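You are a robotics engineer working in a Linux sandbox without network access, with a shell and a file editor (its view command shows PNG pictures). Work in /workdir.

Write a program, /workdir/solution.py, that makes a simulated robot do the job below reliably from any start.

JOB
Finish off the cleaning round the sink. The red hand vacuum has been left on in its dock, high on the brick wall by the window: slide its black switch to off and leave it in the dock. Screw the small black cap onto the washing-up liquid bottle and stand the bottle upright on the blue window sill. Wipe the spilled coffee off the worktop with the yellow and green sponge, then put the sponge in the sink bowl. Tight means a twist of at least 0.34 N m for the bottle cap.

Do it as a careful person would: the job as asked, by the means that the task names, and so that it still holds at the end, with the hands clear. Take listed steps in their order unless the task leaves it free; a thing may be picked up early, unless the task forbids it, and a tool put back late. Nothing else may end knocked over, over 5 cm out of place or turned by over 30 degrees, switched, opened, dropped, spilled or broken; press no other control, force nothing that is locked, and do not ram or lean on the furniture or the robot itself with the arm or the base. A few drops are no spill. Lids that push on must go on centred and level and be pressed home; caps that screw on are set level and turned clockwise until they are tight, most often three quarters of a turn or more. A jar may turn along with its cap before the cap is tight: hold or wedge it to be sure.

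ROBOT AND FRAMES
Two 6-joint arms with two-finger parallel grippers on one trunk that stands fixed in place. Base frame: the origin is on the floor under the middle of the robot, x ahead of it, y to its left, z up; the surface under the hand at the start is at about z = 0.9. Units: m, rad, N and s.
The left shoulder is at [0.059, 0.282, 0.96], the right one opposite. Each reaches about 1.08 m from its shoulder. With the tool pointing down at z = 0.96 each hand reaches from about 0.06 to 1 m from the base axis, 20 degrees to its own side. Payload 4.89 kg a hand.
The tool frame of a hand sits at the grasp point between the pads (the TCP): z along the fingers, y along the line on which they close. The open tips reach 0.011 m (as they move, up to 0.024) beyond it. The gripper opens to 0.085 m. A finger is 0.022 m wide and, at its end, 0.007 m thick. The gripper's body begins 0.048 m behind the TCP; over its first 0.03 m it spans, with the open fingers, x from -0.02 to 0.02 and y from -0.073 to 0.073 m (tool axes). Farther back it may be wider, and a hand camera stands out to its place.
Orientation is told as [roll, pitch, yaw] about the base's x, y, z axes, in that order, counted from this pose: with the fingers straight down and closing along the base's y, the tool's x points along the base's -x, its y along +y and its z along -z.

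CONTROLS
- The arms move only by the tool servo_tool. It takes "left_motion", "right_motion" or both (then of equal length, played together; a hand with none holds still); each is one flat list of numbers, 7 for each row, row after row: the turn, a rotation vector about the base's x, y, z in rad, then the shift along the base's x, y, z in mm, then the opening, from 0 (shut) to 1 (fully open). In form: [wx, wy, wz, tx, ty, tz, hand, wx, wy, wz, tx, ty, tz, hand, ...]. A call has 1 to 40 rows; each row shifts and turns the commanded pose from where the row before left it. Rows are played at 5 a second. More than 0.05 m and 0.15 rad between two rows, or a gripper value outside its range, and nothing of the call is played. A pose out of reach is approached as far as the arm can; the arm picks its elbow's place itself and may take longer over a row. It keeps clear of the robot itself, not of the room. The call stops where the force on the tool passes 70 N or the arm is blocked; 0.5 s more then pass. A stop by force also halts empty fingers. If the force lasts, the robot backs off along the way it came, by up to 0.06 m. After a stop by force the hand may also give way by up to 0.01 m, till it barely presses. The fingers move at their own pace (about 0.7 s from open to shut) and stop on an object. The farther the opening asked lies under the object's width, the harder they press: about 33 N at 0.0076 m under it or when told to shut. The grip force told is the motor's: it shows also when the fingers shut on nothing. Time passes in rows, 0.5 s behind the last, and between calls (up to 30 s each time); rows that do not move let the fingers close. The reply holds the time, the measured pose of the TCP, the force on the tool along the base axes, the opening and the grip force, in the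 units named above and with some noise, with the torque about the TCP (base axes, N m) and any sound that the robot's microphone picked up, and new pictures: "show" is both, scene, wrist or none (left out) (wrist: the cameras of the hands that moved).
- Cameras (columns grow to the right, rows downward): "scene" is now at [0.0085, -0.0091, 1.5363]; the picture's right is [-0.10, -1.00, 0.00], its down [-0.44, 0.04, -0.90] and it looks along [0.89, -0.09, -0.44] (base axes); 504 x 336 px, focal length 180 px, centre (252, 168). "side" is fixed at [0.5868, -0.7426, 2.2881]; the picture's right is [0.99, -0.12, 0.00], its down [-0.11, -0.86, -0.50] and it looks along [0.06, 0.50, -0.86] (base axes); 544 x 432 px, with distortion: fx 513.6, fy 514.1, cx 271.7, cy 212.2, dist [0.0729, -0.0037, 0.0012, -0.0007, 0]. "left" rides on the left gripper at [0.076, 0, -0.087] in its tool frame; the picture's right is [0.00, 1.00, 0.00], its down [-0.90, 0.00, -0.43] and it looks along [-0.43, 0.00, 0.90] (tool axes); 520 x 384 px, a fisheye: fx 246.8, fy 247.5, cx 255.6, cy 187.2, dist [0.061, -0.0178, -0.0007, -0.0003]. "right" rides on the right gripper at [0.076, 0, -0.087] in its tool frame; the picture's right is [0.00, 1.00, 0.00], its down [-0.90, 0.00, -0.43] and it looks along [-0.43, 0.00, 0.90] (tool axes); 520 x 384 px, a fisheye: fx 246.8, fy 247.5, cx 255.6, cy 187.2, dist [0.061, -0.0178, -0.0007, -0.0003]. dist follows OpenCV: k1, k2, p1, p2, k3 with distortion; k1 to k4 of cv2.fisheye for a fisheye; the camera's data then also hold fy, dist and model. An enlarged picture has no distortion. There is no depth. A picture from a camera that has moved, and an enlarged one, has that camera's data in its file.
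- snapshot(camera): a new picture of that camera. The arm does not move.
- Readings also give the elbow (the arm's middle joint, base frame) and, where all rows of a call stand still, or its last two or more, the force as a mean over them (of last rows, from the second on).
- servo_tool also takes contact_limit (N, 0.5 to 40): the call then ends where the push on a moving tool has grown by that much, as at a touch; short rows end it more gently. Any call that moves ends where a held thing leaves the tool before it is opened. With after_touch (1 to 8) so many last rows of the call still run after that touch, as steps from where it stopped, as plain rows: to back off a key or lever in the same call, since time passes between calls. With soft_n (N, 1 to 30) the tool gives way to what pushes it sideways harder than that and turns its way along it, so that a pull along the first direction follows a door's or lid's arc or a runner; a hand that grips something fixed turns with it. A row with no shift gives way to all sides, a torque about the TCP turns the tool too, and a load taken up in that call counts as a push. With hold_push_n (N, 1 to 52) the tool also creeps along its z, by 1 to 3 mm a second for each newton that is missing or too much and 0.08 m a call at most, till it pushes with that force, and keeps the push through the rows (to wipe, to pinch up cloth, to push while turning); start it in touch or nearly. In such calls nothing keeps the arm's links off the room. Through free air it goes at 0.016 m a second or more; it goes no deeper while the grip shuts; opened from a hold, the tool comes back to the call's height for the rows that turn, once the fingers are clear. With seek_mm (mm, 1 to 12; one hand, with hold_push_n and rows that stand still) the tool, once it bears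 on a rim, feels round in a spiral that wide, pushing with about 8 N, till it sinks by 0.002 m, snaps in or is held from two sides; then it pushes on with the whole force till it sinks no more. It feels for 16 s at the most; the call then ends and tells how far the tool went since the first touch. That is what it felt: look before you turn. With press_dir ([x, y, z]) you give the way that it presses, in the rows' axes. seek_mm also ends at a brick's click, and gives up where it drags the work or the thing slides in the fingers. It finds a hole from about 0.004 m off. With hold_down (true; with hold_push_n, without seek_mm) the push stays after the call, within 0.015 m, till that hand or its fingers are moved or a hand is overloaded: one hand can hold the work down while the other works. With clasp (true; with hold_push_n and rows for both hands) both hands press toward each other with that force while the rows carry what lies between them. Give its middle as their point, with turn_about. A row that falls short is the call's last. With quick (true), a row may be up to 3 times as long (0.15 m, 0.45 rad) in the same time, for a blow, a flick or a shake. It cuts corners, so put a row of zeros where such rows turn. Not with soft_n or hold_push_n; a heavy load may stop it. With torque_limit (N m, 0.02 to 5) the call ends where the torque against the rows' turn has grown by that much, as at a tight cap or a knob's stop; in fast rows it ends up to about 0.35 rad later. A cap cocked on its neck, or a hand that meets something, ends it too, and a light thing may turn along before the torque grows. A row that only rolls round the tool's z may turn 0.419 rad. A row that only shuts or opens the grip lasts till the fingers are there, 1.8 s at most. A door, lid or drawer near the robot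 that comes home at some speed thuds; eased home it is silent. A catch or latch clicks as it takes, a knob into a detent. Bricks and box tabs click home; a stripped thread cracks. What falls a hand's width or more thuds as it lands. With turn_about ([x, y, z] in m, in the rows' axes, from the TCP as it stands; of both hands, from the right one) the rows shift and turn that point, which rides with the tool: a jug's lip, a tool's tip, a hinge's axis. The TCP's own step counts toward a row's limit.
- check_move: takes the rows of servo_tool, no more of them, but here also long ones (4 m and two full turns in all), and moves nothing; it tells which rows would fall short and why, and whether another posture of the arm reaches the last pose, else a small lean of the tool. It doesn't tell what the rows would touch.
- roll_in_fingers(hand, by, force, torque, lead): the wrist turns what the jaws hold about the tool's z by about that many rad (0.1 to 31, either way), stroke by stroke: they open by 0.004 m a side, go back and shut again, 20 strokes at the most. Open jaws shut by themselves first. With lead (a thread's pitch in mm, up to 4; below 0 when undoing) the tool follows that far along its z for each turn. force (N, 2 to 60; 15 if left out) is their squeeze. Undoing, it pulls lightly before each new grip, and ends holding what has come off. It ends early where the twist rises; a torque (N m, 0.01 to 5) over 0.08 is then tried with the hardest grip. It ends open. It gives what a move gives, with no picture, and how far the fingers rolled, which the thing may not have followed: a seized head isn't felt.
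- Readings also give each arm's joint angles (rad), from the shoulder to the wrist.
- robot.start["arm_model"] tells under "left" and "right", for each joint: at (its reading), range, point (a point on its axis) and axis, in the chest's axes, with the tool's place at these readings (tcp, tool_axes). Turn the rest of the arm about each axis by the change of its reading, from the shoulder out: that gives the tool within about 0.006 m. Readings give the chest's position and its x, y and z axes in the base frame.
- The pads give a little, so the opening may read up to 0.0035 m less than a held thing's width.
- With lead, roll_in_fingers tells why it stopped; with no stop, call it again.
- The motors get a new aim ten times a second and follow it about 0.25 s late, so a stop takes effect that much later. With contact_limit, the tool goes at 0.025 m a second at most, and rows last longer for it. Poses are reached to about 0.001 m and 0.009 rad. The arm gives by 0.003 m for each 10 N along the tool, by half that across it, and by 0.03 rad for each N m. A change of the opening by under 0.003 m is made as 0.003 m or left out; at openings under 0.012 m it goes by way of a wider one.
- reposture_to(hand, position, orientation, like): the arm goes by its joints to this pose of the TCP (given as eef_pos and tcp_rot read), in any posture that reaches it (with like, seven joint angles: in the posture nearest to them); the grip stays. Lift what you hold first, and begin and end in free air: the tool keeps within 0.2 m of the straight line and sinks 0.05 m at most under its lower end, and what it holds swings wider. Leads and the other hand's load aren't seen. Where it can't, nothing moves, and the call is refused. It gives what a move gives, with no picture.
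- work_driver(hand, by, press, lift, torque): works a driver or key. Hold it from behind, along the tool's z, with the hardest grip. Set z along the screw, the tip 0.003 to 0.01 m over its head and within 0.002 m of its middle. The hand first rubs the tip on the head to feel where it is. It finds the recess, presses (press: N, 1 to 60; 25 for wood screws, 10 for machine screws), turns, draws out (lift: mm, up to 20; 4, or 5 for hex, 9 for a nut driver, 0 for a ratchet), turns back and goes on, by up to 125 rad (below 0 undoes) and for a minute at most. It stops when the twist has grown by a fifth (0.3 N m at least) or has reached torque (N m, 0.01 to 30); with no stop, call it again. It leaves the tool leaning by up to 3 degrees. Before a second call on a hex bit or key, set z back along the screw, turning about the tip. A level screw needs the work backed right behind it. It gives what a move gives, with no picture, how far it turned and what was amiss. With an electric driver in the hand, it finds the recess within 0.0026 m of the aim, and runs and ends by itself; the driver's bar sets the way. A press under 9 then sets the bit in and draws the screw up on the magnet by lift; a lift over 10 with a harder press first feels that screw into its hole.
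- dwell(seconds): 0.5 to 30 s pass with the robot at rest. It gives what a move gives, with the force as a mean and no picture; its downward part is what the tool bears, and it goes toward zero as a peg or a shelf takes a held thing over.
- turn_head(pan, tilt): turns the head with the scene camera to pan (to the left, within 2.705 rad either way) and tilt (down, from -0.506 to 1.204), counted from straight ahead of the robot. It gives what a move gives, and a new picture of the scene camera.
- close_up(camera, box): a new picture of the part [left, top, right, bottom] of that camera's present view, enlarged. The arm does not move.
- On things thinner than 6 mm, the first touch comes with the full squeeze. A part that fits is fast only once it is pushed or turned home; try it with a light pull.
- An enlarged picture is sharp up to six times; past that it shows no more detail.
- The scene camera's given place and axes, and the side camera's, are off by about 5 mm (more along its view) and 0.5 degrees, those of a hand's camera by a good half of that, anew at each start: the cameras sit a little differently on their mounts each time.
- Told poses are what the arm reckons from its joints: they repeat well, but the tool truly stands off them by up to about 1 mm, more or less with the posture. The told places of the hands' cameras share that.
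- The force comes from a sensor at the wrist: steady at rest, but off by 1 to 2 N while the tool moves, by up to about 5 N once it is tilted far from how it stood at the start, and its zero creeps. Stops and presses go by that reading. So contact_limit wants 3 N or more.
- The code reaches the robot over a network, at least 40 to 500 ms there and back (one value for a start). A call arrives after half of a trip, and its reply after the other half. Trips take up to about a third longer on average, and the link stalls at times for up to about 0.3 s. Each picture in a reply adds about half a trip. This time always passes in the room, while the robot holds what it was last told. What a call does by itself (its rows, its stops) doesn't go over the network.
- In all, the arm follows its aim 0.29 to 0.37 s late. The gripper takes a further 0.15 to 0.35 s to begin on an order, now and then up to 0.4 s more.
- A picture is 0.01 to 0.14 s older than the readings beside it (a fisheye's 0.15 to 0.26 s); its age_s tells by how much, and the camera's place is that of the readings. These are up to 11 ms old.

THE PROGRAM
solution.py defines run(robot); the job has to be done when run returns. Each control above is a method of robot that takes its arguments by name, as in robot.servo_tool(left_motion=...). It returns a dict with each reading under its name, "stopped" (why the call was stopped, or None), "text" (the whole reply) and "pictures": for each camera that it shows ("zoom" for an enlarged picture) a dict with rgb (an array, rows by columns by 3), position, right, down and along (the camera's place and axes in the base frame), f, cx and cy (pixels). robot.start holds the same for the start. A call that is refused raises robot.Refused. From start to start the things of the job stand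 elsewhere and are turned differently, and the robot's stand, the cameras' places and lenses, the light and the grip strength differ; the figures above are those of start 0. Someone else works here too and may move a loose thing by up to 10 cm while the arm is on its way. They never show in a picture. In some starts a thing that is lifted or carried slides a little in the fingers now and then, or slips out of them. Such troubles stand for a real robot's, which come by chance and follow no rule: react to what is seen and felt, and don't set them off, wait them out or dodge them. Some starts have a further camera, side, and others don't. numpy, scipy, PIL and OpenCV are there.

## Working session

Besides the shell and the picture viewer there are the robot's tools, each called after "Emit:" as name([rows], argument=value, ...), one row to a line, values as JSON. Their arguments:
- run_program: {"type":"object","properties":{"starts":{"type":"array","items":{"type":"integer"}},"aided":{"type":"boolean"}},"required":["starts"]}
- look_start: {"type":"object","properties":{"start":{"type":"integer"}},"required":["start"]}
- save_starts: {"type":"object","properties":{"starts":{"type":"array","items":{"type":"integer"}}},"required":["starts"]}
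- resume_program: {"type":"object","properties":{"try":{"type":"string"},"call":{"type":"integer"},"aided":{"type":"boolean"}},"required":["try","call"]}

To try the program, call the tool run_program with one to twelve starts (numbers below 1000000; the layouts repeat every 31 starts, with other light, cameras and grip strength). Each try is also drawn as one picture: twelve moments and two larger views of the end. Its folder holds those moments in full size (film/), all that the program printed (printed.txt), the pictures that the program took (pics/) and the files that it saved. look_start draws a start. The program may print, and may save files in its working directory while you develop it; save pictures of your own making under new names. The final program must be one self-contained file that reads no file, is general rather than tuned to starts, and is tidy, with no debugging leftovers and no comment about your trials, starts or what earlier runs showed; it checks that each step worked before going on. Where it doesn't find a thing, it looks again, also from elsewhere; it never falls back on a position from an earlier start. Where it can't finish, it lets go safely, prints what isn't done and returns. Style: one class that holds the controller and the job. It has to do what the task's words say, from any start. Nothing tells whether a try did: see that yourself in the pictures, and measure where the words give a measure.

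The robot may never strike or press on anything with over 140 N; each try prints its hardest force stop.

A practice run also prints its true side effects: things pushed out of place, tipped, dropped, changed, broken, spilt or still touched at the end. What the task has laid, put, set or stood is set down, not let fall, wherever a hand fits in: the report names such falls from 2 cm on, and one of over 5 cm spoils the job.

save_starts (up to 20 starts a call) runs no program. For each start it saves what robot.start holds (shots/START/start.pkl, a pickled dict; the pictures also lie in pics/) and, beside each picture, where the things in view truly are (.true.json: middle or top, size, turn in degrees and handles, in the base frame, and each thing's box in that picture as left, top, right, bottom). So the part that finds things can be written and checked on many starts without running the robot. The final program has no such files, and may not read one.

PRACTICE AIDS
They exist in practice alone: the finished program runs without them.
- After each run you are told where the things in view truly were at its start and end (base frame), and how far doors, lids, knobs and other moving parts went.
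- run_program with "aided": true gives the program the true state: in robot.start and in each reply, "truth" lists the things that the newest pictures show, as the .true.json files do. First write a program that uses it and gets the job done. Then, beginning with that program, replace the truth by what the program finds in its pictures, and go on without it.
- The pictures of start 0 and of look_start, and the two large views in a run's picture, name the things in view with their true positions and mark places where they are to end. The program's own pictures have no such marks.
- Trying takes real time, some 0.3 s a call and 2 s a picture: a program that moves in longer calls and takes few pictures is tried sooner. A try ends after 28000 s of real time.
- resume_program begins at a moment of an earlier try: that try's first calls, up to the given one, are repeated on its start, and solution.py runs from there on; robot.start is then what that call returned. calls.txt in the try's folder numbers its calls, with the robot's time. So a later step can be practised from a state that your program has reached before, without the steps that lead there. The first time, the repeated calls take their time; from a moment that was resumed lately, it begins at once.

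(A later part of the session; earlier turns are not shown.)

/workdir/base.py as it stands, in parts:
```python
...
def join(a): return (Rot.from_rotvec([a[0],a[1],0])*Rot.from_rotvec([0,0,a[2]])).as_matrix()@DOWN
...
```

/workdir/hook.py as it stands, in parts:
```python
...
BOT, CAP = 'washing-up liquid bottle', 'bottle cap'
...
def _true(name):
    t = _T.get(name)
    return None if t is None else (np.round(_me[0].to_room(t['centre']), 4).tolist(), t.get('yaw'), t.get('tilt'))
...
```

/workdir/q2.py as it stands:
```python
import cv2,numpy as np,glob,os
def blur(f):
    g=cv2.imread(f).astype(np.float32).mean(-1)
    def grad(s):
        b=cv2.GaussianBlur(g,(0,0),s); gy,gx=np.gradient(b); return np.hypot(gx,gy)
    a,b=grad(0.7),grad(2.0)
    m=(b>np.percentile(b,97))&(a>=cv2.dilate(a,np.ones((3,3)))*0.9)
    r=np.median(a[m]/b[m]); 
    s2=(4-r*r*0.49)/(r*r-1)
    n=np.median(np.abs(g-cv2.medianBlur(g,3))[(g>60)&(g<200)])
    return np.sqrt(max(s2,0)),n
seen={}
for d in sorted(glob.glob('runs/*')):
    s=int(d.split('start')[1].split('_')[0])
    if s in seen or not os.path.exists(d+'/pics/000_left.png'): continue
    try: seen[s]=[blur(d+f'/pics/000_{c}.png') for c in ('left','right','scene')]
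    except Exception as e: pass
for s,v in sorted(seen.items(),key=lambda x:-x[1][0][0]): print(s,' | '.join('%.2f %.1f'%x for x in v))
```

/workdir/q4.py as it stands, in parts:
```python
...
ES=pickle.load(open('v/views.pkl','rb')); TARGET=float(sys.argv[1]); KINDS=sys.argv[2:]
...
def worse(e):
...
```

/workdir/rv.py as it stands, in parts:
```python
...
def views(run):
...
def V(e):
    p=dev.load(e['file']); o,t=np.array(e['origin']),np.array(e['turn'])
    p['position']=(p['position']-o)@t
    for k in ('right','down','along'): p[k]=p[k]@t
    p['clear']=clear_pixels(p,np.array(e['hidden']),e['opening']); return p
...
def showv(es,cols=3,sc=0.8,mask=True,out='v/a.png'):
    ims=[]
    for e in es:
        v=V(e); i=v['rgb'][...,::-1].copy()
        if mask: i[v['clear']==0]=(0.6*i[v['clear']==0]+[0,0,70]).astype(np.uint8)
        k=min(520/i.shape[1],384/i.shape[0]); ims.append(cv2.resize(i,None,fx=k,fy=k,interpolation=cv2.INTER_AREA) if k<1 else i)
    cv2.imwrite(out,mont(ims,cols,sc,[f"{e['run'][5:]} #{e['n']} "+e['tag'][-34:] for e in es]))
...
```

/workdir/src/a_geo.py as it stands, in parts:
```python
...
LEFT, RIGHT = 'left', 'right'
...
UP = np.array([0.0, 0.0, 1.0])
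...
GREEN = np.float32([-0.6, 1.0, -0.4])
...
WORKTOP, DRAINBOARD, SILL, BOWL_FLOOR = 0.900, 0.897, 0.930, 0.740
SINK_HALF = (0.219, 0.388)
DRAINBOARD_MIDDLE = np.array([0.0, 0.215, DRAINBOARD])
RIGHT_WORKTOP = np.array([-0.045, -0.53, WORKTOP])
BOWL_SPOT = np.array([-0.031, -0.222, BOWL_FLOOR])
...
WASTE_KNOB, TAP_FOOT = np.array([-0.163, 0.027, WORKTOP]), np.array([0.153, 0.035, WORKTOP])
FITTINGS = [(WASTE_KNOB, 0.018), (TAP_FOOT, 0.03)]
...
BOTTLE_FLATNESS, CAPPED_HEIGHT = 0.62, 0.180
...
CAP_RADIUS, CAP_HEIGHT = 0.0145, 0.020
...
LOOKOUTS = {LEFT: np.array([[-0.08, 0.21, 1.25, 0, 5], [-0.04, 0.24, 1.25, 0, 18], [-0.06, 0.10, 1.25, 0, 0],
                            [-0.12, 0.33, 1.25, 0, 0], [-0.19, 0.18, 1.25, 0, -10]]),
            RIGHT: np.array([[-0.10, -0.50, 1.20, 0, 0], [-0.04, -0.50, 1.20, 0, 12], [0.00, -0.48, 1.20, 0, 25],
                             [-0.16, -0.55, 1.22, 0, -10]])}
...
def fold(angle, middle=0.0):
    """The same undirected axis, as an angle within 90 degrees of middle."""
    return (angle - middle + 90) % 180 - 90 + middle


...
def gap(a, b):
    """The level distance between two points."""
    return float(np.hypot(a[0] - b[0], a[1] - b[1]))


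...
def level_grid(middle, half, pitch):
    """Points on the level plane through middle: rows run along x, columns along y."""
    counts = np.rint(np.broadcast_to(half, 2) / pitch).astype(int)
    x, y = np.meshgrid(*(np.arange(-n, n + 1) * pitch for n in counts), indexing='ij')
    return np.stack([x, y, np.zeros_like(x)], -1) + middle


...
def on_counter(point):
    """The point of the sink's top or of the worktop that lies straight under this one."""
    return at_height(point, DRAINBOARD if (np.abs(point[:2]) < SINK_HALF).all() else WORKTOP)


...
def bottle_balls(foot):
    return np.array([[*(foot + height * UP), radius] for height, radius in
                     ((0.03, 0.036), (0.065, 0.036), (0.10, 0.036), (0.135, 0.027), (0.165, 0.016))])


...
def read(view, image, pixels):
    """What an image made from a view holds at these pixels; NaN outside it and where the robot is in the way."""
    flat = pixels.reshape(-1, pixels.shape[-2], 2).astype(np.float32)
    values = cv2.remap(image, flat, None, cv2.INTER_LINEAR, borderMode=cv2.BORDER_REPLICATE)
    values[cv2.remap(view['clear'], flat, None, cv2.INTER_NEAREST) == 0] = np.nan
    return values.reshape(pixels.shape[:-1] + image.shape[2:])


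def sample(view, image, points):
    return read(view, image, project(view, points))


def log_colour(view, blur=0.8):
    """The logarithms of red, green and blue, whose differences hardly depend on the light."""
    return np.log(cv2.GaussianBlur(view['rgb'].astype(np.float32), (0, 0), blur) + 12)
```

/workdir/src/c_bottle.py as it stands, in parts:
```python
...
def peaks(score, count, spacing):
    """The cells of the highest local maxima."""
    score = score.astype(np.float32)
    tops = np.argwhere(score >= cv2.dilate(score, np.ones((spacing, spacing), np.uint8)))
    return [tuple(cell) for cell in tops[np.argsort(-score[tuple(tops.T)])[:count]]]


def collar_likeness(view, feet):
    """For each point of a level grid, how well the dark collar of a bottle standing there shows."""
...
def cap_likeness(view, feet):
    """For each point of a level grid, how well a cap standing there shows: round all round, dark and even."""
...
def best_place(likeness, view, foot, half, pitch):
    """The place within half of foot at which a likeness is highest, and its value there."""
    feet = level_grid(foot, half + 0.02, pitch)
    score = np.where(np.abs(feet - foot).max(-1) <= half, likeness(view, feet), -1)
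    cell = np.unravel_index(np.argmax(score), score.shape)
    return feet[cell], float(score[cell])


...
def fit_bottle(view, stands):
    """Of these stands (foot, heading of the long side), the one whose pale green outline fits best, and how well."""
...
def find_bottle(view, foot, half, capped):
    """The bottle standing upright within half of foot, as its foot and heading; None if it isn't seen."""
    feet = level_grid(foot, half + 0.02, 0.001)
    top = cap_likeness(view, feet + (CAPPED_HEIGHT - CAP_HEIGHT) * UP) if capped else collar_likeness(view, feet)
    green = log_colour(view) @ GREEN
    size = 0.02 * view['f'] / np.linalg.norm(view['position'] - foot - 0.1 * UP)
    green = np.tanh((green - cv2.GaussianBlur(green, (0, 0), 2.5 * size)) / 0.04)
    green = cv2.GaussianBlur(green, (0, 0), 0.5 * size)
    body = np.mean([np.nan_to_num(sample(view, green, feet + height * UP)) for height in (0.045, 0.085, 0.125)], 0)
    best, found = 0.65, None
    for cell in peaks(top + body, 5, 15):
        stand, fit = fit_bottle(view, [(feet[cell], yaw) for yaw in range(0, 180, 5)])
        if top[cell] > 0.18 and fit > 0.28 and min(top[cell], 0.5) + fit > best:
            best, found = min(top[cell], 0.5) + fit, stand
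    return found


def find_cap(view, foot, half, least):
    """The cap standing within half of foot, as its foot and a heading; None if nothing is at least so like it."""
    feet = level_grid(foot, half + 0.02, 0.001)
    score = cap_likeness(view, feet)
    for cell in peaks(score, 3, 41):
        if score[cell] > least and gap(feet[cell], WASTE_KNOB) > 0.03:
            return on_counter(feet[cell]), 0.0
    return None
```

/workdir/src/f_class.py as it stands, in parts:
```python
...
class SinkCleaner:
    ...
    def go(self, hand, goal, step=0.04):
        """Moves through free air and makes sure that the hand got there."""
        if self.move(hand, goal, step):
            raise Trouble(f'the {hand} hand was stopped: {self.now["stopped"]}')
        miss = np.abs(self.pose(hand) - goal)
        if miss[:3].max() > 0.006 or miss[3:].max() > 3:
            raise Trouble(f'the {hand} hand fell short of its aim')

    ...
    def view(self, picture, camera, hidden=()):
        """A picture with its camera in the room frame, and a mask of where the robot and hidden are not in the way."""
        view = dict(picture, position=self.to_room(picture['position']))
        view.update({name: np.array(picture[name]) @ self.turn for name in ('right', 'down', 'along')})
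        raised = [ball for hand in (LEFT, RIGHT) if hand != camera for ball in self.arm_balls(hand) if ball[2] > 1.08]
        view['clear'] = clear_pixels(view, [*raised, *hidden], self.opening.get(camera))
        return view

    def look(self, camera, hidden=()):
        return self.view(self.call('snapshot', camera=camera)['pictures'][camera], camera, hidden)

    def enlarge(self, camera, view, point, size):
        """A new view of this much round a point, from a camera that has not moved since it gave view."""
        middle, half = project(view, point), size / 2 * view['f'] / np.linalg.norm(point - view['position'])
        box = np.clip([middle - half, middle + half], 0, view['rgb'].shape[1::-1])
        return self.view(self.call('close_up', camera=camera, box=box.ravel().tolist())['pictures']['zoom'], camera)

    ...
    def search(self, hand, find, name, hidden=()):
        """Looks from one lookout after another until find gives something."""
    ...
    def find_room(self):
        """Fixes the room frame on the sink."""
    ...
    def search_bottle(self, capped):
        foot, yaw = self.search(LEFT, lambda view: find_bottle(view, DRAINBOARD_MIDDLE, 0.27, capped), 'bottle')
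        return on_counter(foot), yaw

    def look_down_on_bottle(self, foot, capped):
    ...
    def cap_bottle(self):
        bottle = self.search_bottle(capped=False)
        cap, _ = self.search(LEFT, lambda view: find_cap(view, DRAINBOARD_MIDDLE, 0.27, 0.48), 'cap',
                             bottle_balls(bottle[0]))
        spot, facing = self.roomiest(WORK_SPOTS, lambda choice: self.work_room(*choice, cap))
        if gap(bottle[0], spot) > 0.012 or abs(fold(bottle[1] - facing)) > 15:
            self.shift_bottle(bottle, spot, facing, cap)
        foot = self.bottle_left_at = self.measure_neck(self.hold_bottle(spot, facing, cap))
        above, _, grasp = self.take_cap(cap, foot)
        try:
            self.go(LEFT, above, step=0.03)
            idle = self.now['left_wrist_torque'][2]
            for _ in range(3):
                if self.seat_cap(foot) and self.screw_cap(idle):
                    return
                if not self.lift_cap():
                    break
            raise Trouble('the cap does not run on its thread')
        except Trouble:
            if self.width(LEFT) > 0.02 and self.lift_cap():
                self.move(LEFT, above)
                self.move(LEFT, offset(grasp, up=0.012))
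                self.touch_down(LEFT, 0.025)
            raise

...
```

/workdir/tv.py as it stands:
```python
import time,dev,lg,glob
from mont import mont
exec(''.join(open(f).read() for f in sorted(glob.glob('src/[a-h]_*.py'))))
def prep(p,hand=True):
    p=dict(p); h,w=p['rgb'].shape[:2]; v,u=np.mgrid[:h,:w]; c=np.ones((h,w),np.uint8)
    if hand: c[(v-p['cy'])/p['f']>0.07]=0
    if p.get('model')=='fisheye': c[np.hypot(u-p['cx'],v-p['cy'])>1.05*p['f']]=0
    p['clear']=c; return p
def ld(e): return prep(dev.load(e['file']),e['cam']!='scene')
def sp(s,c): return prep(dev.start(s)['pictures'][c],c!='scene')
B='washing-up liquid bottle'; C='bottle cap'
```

```bash
cd /workdir && python3 - <<'E'
from rv import *
es=[]
for r in ('017_start27','020_start125','018_start6111'):
    E=views(r); es+=[e for e in E if 'measure_neck' in e['tag']][:2]
showv(es,2,0.9,mask=False)
for e in es: print(e['tag'],V(e)['rgb'].shape,e['f'])
E
grep -n "def enlarge" -A6 src/f_class.py; grep -n "def find_bottle" src/*.py; grep -n "def find_cap" src/*.py
```

```text
cap_bottle/measure_neck/look (384, 520, 3) 246.8
cap_bottle/measure_neck/enlarge (520, 520, 3) 1330.0
cap_bottle/measure_neck/look (384, 520, 3) 246.8
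cap_bottle/measure_neck/enlarge (520, 520, 3) 1323.2
cap_bottle/measure_neck/look (384, 520, 3) 246.8
cap_bottle/measure_neck/enlarge (520, 520, 3) 1324.9
209:    def enlarge(self, camera, view, point, size):
210-        """A new view of this much round a point, from a camera that has not moved since it gave view."""
211-        middle, half = project(view, point), size / 2 * view['f'] / np.linalg.norm(point - view['position'])
212-        box = np.clip([middle - half, middle + half], 0, view['rgb'].shape[1::-1])
213-        return self.view(self.call('close_up', camera=camera, box=box.ravel().tolist())['pictures']['zoom'], camera)
214-
215-    def look_with_head(self, pan, tilt):
src/c_bottle.py:95:def find_bottle(view, foot, half, capped):
src/c_bottle.py:112:def find_cap(view, foot, half, least):
```

View /workdir/v/a.png

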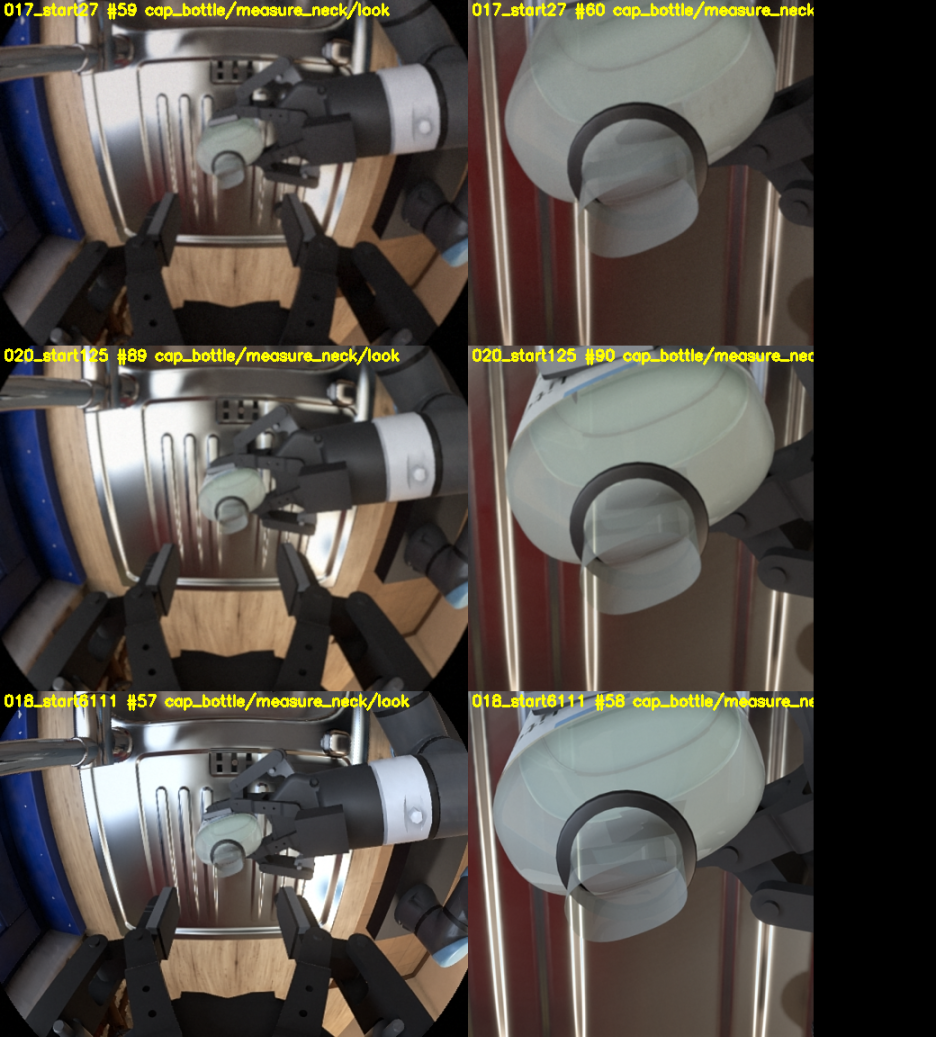

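```bash
cd /workdir && cat runs/027_start10/pics/$(ls runs/027_start10/pics | grep zoom.json | tail -1); echo; cat runs/027_start10/pics/$(ls runs/027_start10/pics | grep -B2 zoom.json | grep left.json | tail -1); echo; cp -r src src_028 && cat > q5.py <<'E'
import sys; sys.argv=[sys.argv[0],sys.argv[1]]
from q4 import *
def cands(e):
    name,r=e['res'][0]; r=eval(r); view=worse(e); foot,half=DRAINBOARD_MIDDLE,0.27
    feet = level_grid(foot, half + 0.02, 0.001); out=[]
    if name=='find_cap':
        score=cap_likeness(view,feet)
        for c in peaks(score,5,41):
            if gap(feet[c], WASTE_KNOB) > 0.03: out.append((float(score[c]),feet[c][:2].round(3).tolist(),r is not None and gap(feet[c],r[0])<0.01))
    else:
        capped='stand_bottle' in e['tag']
        top = cap_likeness(view, feet + (CAPPED_HEIGHT - CAP_HEIGHT) * UP) if capped else collar_likeness(view, feet)
        green = log_colour(view) @ GREEN
        size = 0.02 * view['f'] / np.linalg.norm(view['position'] - foot - 0.1 * UP)
        green = np.tanh((green - cv2.GaussianBlur(green, (0, 0), 2.5 * size)) / 0.04)
        green = cv2.GaussianBlur(green, (0, 0), 0.5 * size)
        body = np.mean([np.nan_to_num(sample(view, green, feet + height * UP)) for height in (0.045, 0.085, 0.125)], 0)
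        for i,c in enumerate(peaks(top + body, 10, 15)):
            stand, fit = fit_bottle(view, [(feet[c], yaw) for yaw in range(0, 180, 5)])
            out.append((min(float(top[c]),0.5)+fit,(i,round(float(top[c]),2),round(fit,2),feet[c][:2].round(3).tolist()),r is not None and gap(feet[c],r[0])<0.03))
    return name,e,r,sorted(out,key=lambda x:-x[0])
es=[e for e in ES if e['res'][0][0] in ('find_cap','find_bottle') and 'search' in e['tag']]
with mp.Pool(2) as p: R=p.map(cands,es,8)
for name in ('find_cap','find_bottle'):
    ok=[o[0][0] for n,e,r,o in R if n==name and o[0][2]]
    print(name,'best is right',len(ok),'score',np.percentile(ok,[0,10,50]).round(2),'best false',np.percentile([next((x[0] for x in o if not x[2]),0) for n,e,r,o in R if n==name and r],[50,90,100]).round(2))
    if name=='find_bottle': print(' rank',collections.Counter(o[0][1][0] for n,e,r,o in R if n==name and o[0][2]),'least top',sorted(o[0][1][1] for n,e,r,o in R if n==name and o[0][2])[:5],'least fit',sorted(o[0][1][2] for n,e,r,o in R if n==name and o[0][2])[:5])
    for n,e,r,o in R:
        if n==name and not o[0][2]: print('  ',e['run'][5:],e['n'],'was',r and r[0][:2],[(round(a,2),b,c) for a,b,c in o[:2]])
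E
python3 q5.py 1.5
```

```text
{"position": [0.6209, 0.2731, 1.2176], "right": [1.0, -0.0003, 0.0012], "down": [-0.0008, -0.903, 0.4296], "along": [0.001, -0.4296, -0.903], "f": 1330.0, "cx": 252.8, "cy": 270.9, "age_s": 0.202}
{"position": [0.6209, 0.2732, 1.2176], "right": [1.0, -0.0005, 0.0012], "down": [-0.0009, -0.903, 0.4296], "along": [0.0009, -0.4296, -0.903], "f": 246.8, "cx": 255.6, "cy": 187.2, "fy": 247.5, "dist": [0.061, -0.0178, -0.0007, -0.0003], "model": "fisheye", "age_s": 0.189}
find_cap best is right 50 score [0.44 0.46 0.52] best false [0.42 0.48 0.55]
   016_start15 35 was [-0.099, 0.286] [(0.46, [0.132, 0.026], False), (0.45, [-0.1, 0.286], True)]
   018_start2047 35 was None [(0.44, [-0.106, 0.285], False), (0.41, [-0.064, -0.07], False)]
   018_start2047 37 was [-0.103, 0.286] [(0.55, [-0.046, -0.052], False), (0.5, [-0.105, 0.286], True)]
   020_start126 35 was [-0.104, 0.289] [(0.5, [-0.062, -0.066], False), (0.48, [-0.104, 0.289], True)]
   020_start127 35 was [-0.102, 0.288] [(0.43, [-0.067, -0.058], False), (0.43, [-0.102, 0.289], True)]
   020_start133 31 was None [(0.46, [-0.063, -0.061], False), (0.37, [-0.134, 0.036], False)]
   020_start133 33 was None [(0.48, [-0.109, 0.296], False), (0.47, [-0.047, -0.044], False)]
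   020_start133 35 was None [(0.42, [0.12, 0.028], False), (0.32, [-0.112, 0.081], False)]
   021_start12207 38 was None [(0.42, [-0.104, 0.288], False), (0.36, [-0.063, -0.067], False)]
find_bottle best is right 97 score [0.51 0.67 0.87] best false [0.39 0.6  0.68]
 rank Counter({0: 93, 1: 2, 2: 1, 3: 1}) least top [0.02, 0.03, 0.04, 0.06, 0.08] least fit [0.31, 0.34, 0.35, 0.36, 0.39]
   016_start16 54 was [-0.012, 0.134] [(0.26, (0, 0.0, 0.26, [-0.237, -0.075]), False), (0.24, (1, 0.02, 0.22, [-0.116, 0.249]), False)]
   016_start19 33 was None [(0.55, (1, 0.01, 0.54, [0.079, 0.317]), False), (0.46, (2, 0.01, 0.45, [0.089, 0.323]), False)]
   016_start20 32 was None [(0.32, (8, 0.03, 0.29, [0.134, 0.314]), False), (0.31, (0, 0.0, 0.31, [-0.235, -0.075]), False)]
   017_start23 32 was None [(0.44, (1, -0.0, 0.44, [0.071, 0.097]), False), (0.29, (2, -0.01, 0.3, [0.087, 0.104]), False)]
   018_start2047 31 was None [(0.62, (0, -0.0, 0.62, [0.058, 0.324]), False), (0.41, (2, -0.01, 0.42, [0.044, 0.317]), False)]
   018_start5095 107 was None [(0.74, (1, 0.21, 0.53, [-0.01, 0.128]), False), (0.59, (0, 0.22, 0.37, [-0.023, 0.137]), False)]
   020_start124 108 was None [(0.52, (0, 0.13, 0.39, [-0.013, 0.142]), False), (0.45, (1, 0.3, 0.15, [0.015, 0.102]), False)]
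   020_start124 110 was None [(0.64, (9, 0.51, 0.14, [-0.087, 0.071]), False), (0.55, (1, 0.28, 0.27, [0.019, 0.118]), False)]
   020_start125 31 was None [(0.78, (0, 0.11, 0.67, [0.058, 0.325]), False), (0.46, (1, -0.02, 0.48, [0.039, 0.311]), False)]
   020_start125 59 was None [(0.78, (0, 0.12, 0.66, [0.058, 0.324]), False), (0.45, (1, -0.02, 0.46, [0.04, 0.31]), False)]
   020_start128 110 was None [(0.71, (0, 0.31, 0.4, [-0.013, 0.127]), False), (0.6, (6, 0.54, 0.1, [-0.101, 0.043]), False)]
   020_start128 112 was None [(0.65, (6, 0.56, 0.15, [-0.088, 0.071]), False), (0.55, (5, 0.39, 0.16, [0.036, 0.292]), False)]
   021_start11191 34 was None [(0.71, (0, 0.11, 0.6, [0.0, 0.288]), False), (0.5, (1, 0.04, 0.45, [-0.016, 0.29]), False)]
```

```bash
cd /workdir && python3 - <<'E'
import re
def sub(f,a,b):
    s=open(f).read(); assert s.count(a)==1,(f,a,s.count(a)); open(f,'w').write(s.replace(a,b))
import glob
def where(a): return [f for f in glob.glob('src/*.py') if a in open(f).read()][0]
def rep(a,b): sub(where(a),a,b)
rep('''def find_bottle(view, foot, half, capped):
    """The bottle standing upright within half of foot, as its foot and heading; None if it isn't seen."""
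''','''def find_bottle(view, foot, half, capped, least=0.12):
    """The bottle upright within half of foot, as its foot and heading; None if no top is at least so like its own."""
''')
rep('''    best, found = 0.65, None
    for cell in peaks(top + body, 5, 15):''','''    best, found = least + 0.47, None
    for cell in peaks(top + body, 8, 15):''')
rep("if top[cell] > 0.18 and fit > 0.28","if top[cell] > least and fit > 0.28")
rep("    for cell in peaks(score, 3, 41):\n        if score[cell] > least and gap(feet[cell], WASTE_KNOB) > 0.03:",
    "    for cell in peaks(score, 4, 41):\n        if score[cell] > least and all(gap(feet[cell], place) > radius + 0.015 for place, radius in FITTINGS):")
rep('''DRAINBOARD_MIDDLE = np.array([0.0, 0.215, DRAINBOARD])
''','''DRAINBOARD_MIDDLE, DRAINBOARD_AROUND = np.array([0.0, 0.215, DRAINBOARD]), np.array([0.27, 0.21])
''')
rep('''        foot, yaw = self.search(LEFT, lambda view: find_bottle(view, DRAINBOARD_MIDDLE, 0.27, capped), 'bottle')
        return on_counter(foot), yaw
''','''        """Finds a likely place of the bottle and makes sure of it in an enlarged picture."""
        def find(view):
            likely = find_bottle(view, DRAINBOARD_MIDDLE, DRAINBOARD_AROUND, capped, 0.0)
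            return likely and find_bottle(self.enlarge(LEFT, view, likely[0] + 0.1 * UP, 0.24), likely[0], 0.04, capped)

        foot, yaw = self.search(LEFT, find, 'bottle')
        return on_counter(foot), yaw

    def search_cap(self, bottle):
        """Finds a likely place of the cap and makes sure of it in an enlarged picture."""
        def find(view):
            likely = find_cap(view, DRAINBOARD_MIDDLE, DRAINBOARD_AROUND, 0.38)
            return likely and find_cap(self.enlarge(LEFT, view, likely[0], 0.24), likely[0], 0.01, 0.45)

        return self.search(LEFT, find, 'cap', bottle_balls(bottle))[0]
''')
rep('''        cap, _ = self.search(LEFT, lambda view: find_cap(view, DRAINBOARD_MIDDLE, 0.27, 0.48), 'cap',
                             bottle_balls(bottle[0]))
''','''        cap = self.search_cap(bottle[0])
''')
E
cat > dv.py <<'E'
def DEV(me):
    me.find_room()
    BT, CT = (np.array(_true(n)[0]) for n in (BOT, CAP))
    out = []
    for lookout in LOOKOUTS[LEFT][:4]:
        me.go(LEFT, lookout)
        view = me.look(LEFT)
        likely = find_bottle(view, DRAINBOARD_MIDDLE, DRAINBOARD_AROUND, False, 0.0)
        s = 'b-'
        if likely:
            z = me.enlarge(LEFT, view, likely[0] + 0.1 * UP, 0.24)
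            f = find_bottle(z, likely[0], 0.04, False)
            s = 'b%.0f>%s/%.2f' % (gap(likely[0], BT) * 1000, f and round(gap(f[0], BT) * 1000), best_place(collar_likeness, z, likely[0], 0.04, 0.001)[1])
            if f: s += '/%.2f/%d' % (fit_bottle(z, [f])[1], fold(f[1] - _true(BOT)[1]))
        view = me.look(LEFT, bottle_balls(on_counter(BT)))
        likely = find_cap(view, DRAINBOARD_MIDDLE, DRAINBOARD_AROUND, 0.38)
        t = 'c-'
        if likely:
            z = me.enlarge(LEFT, view, likely[0], 0.24)
            t = 'c%.0f/%.2f>%.2f' % (gap(likely[0], CT) * 1000, best_place(cap_likeness, view, likely[0], 0.003, 0.001)[1], best_place(cap_likeness, z, likely[0], 0.01, 0.001)[1])
        out.append(s + ' ' + t)
    print(' | '.join(out))
E
./mk.sh hook.py dv.py; cat mk.sh
```

```text
1242 solution.py
#!/bin/bash
cd /workdir; cat src/[a-h]_*.py "$@" > solution.py; python3 -m pyflakes solution.py 2>/dev/null; python3 -c "import ast;ast.parse(open('solution.py').read())"; wc -l solution.py
```

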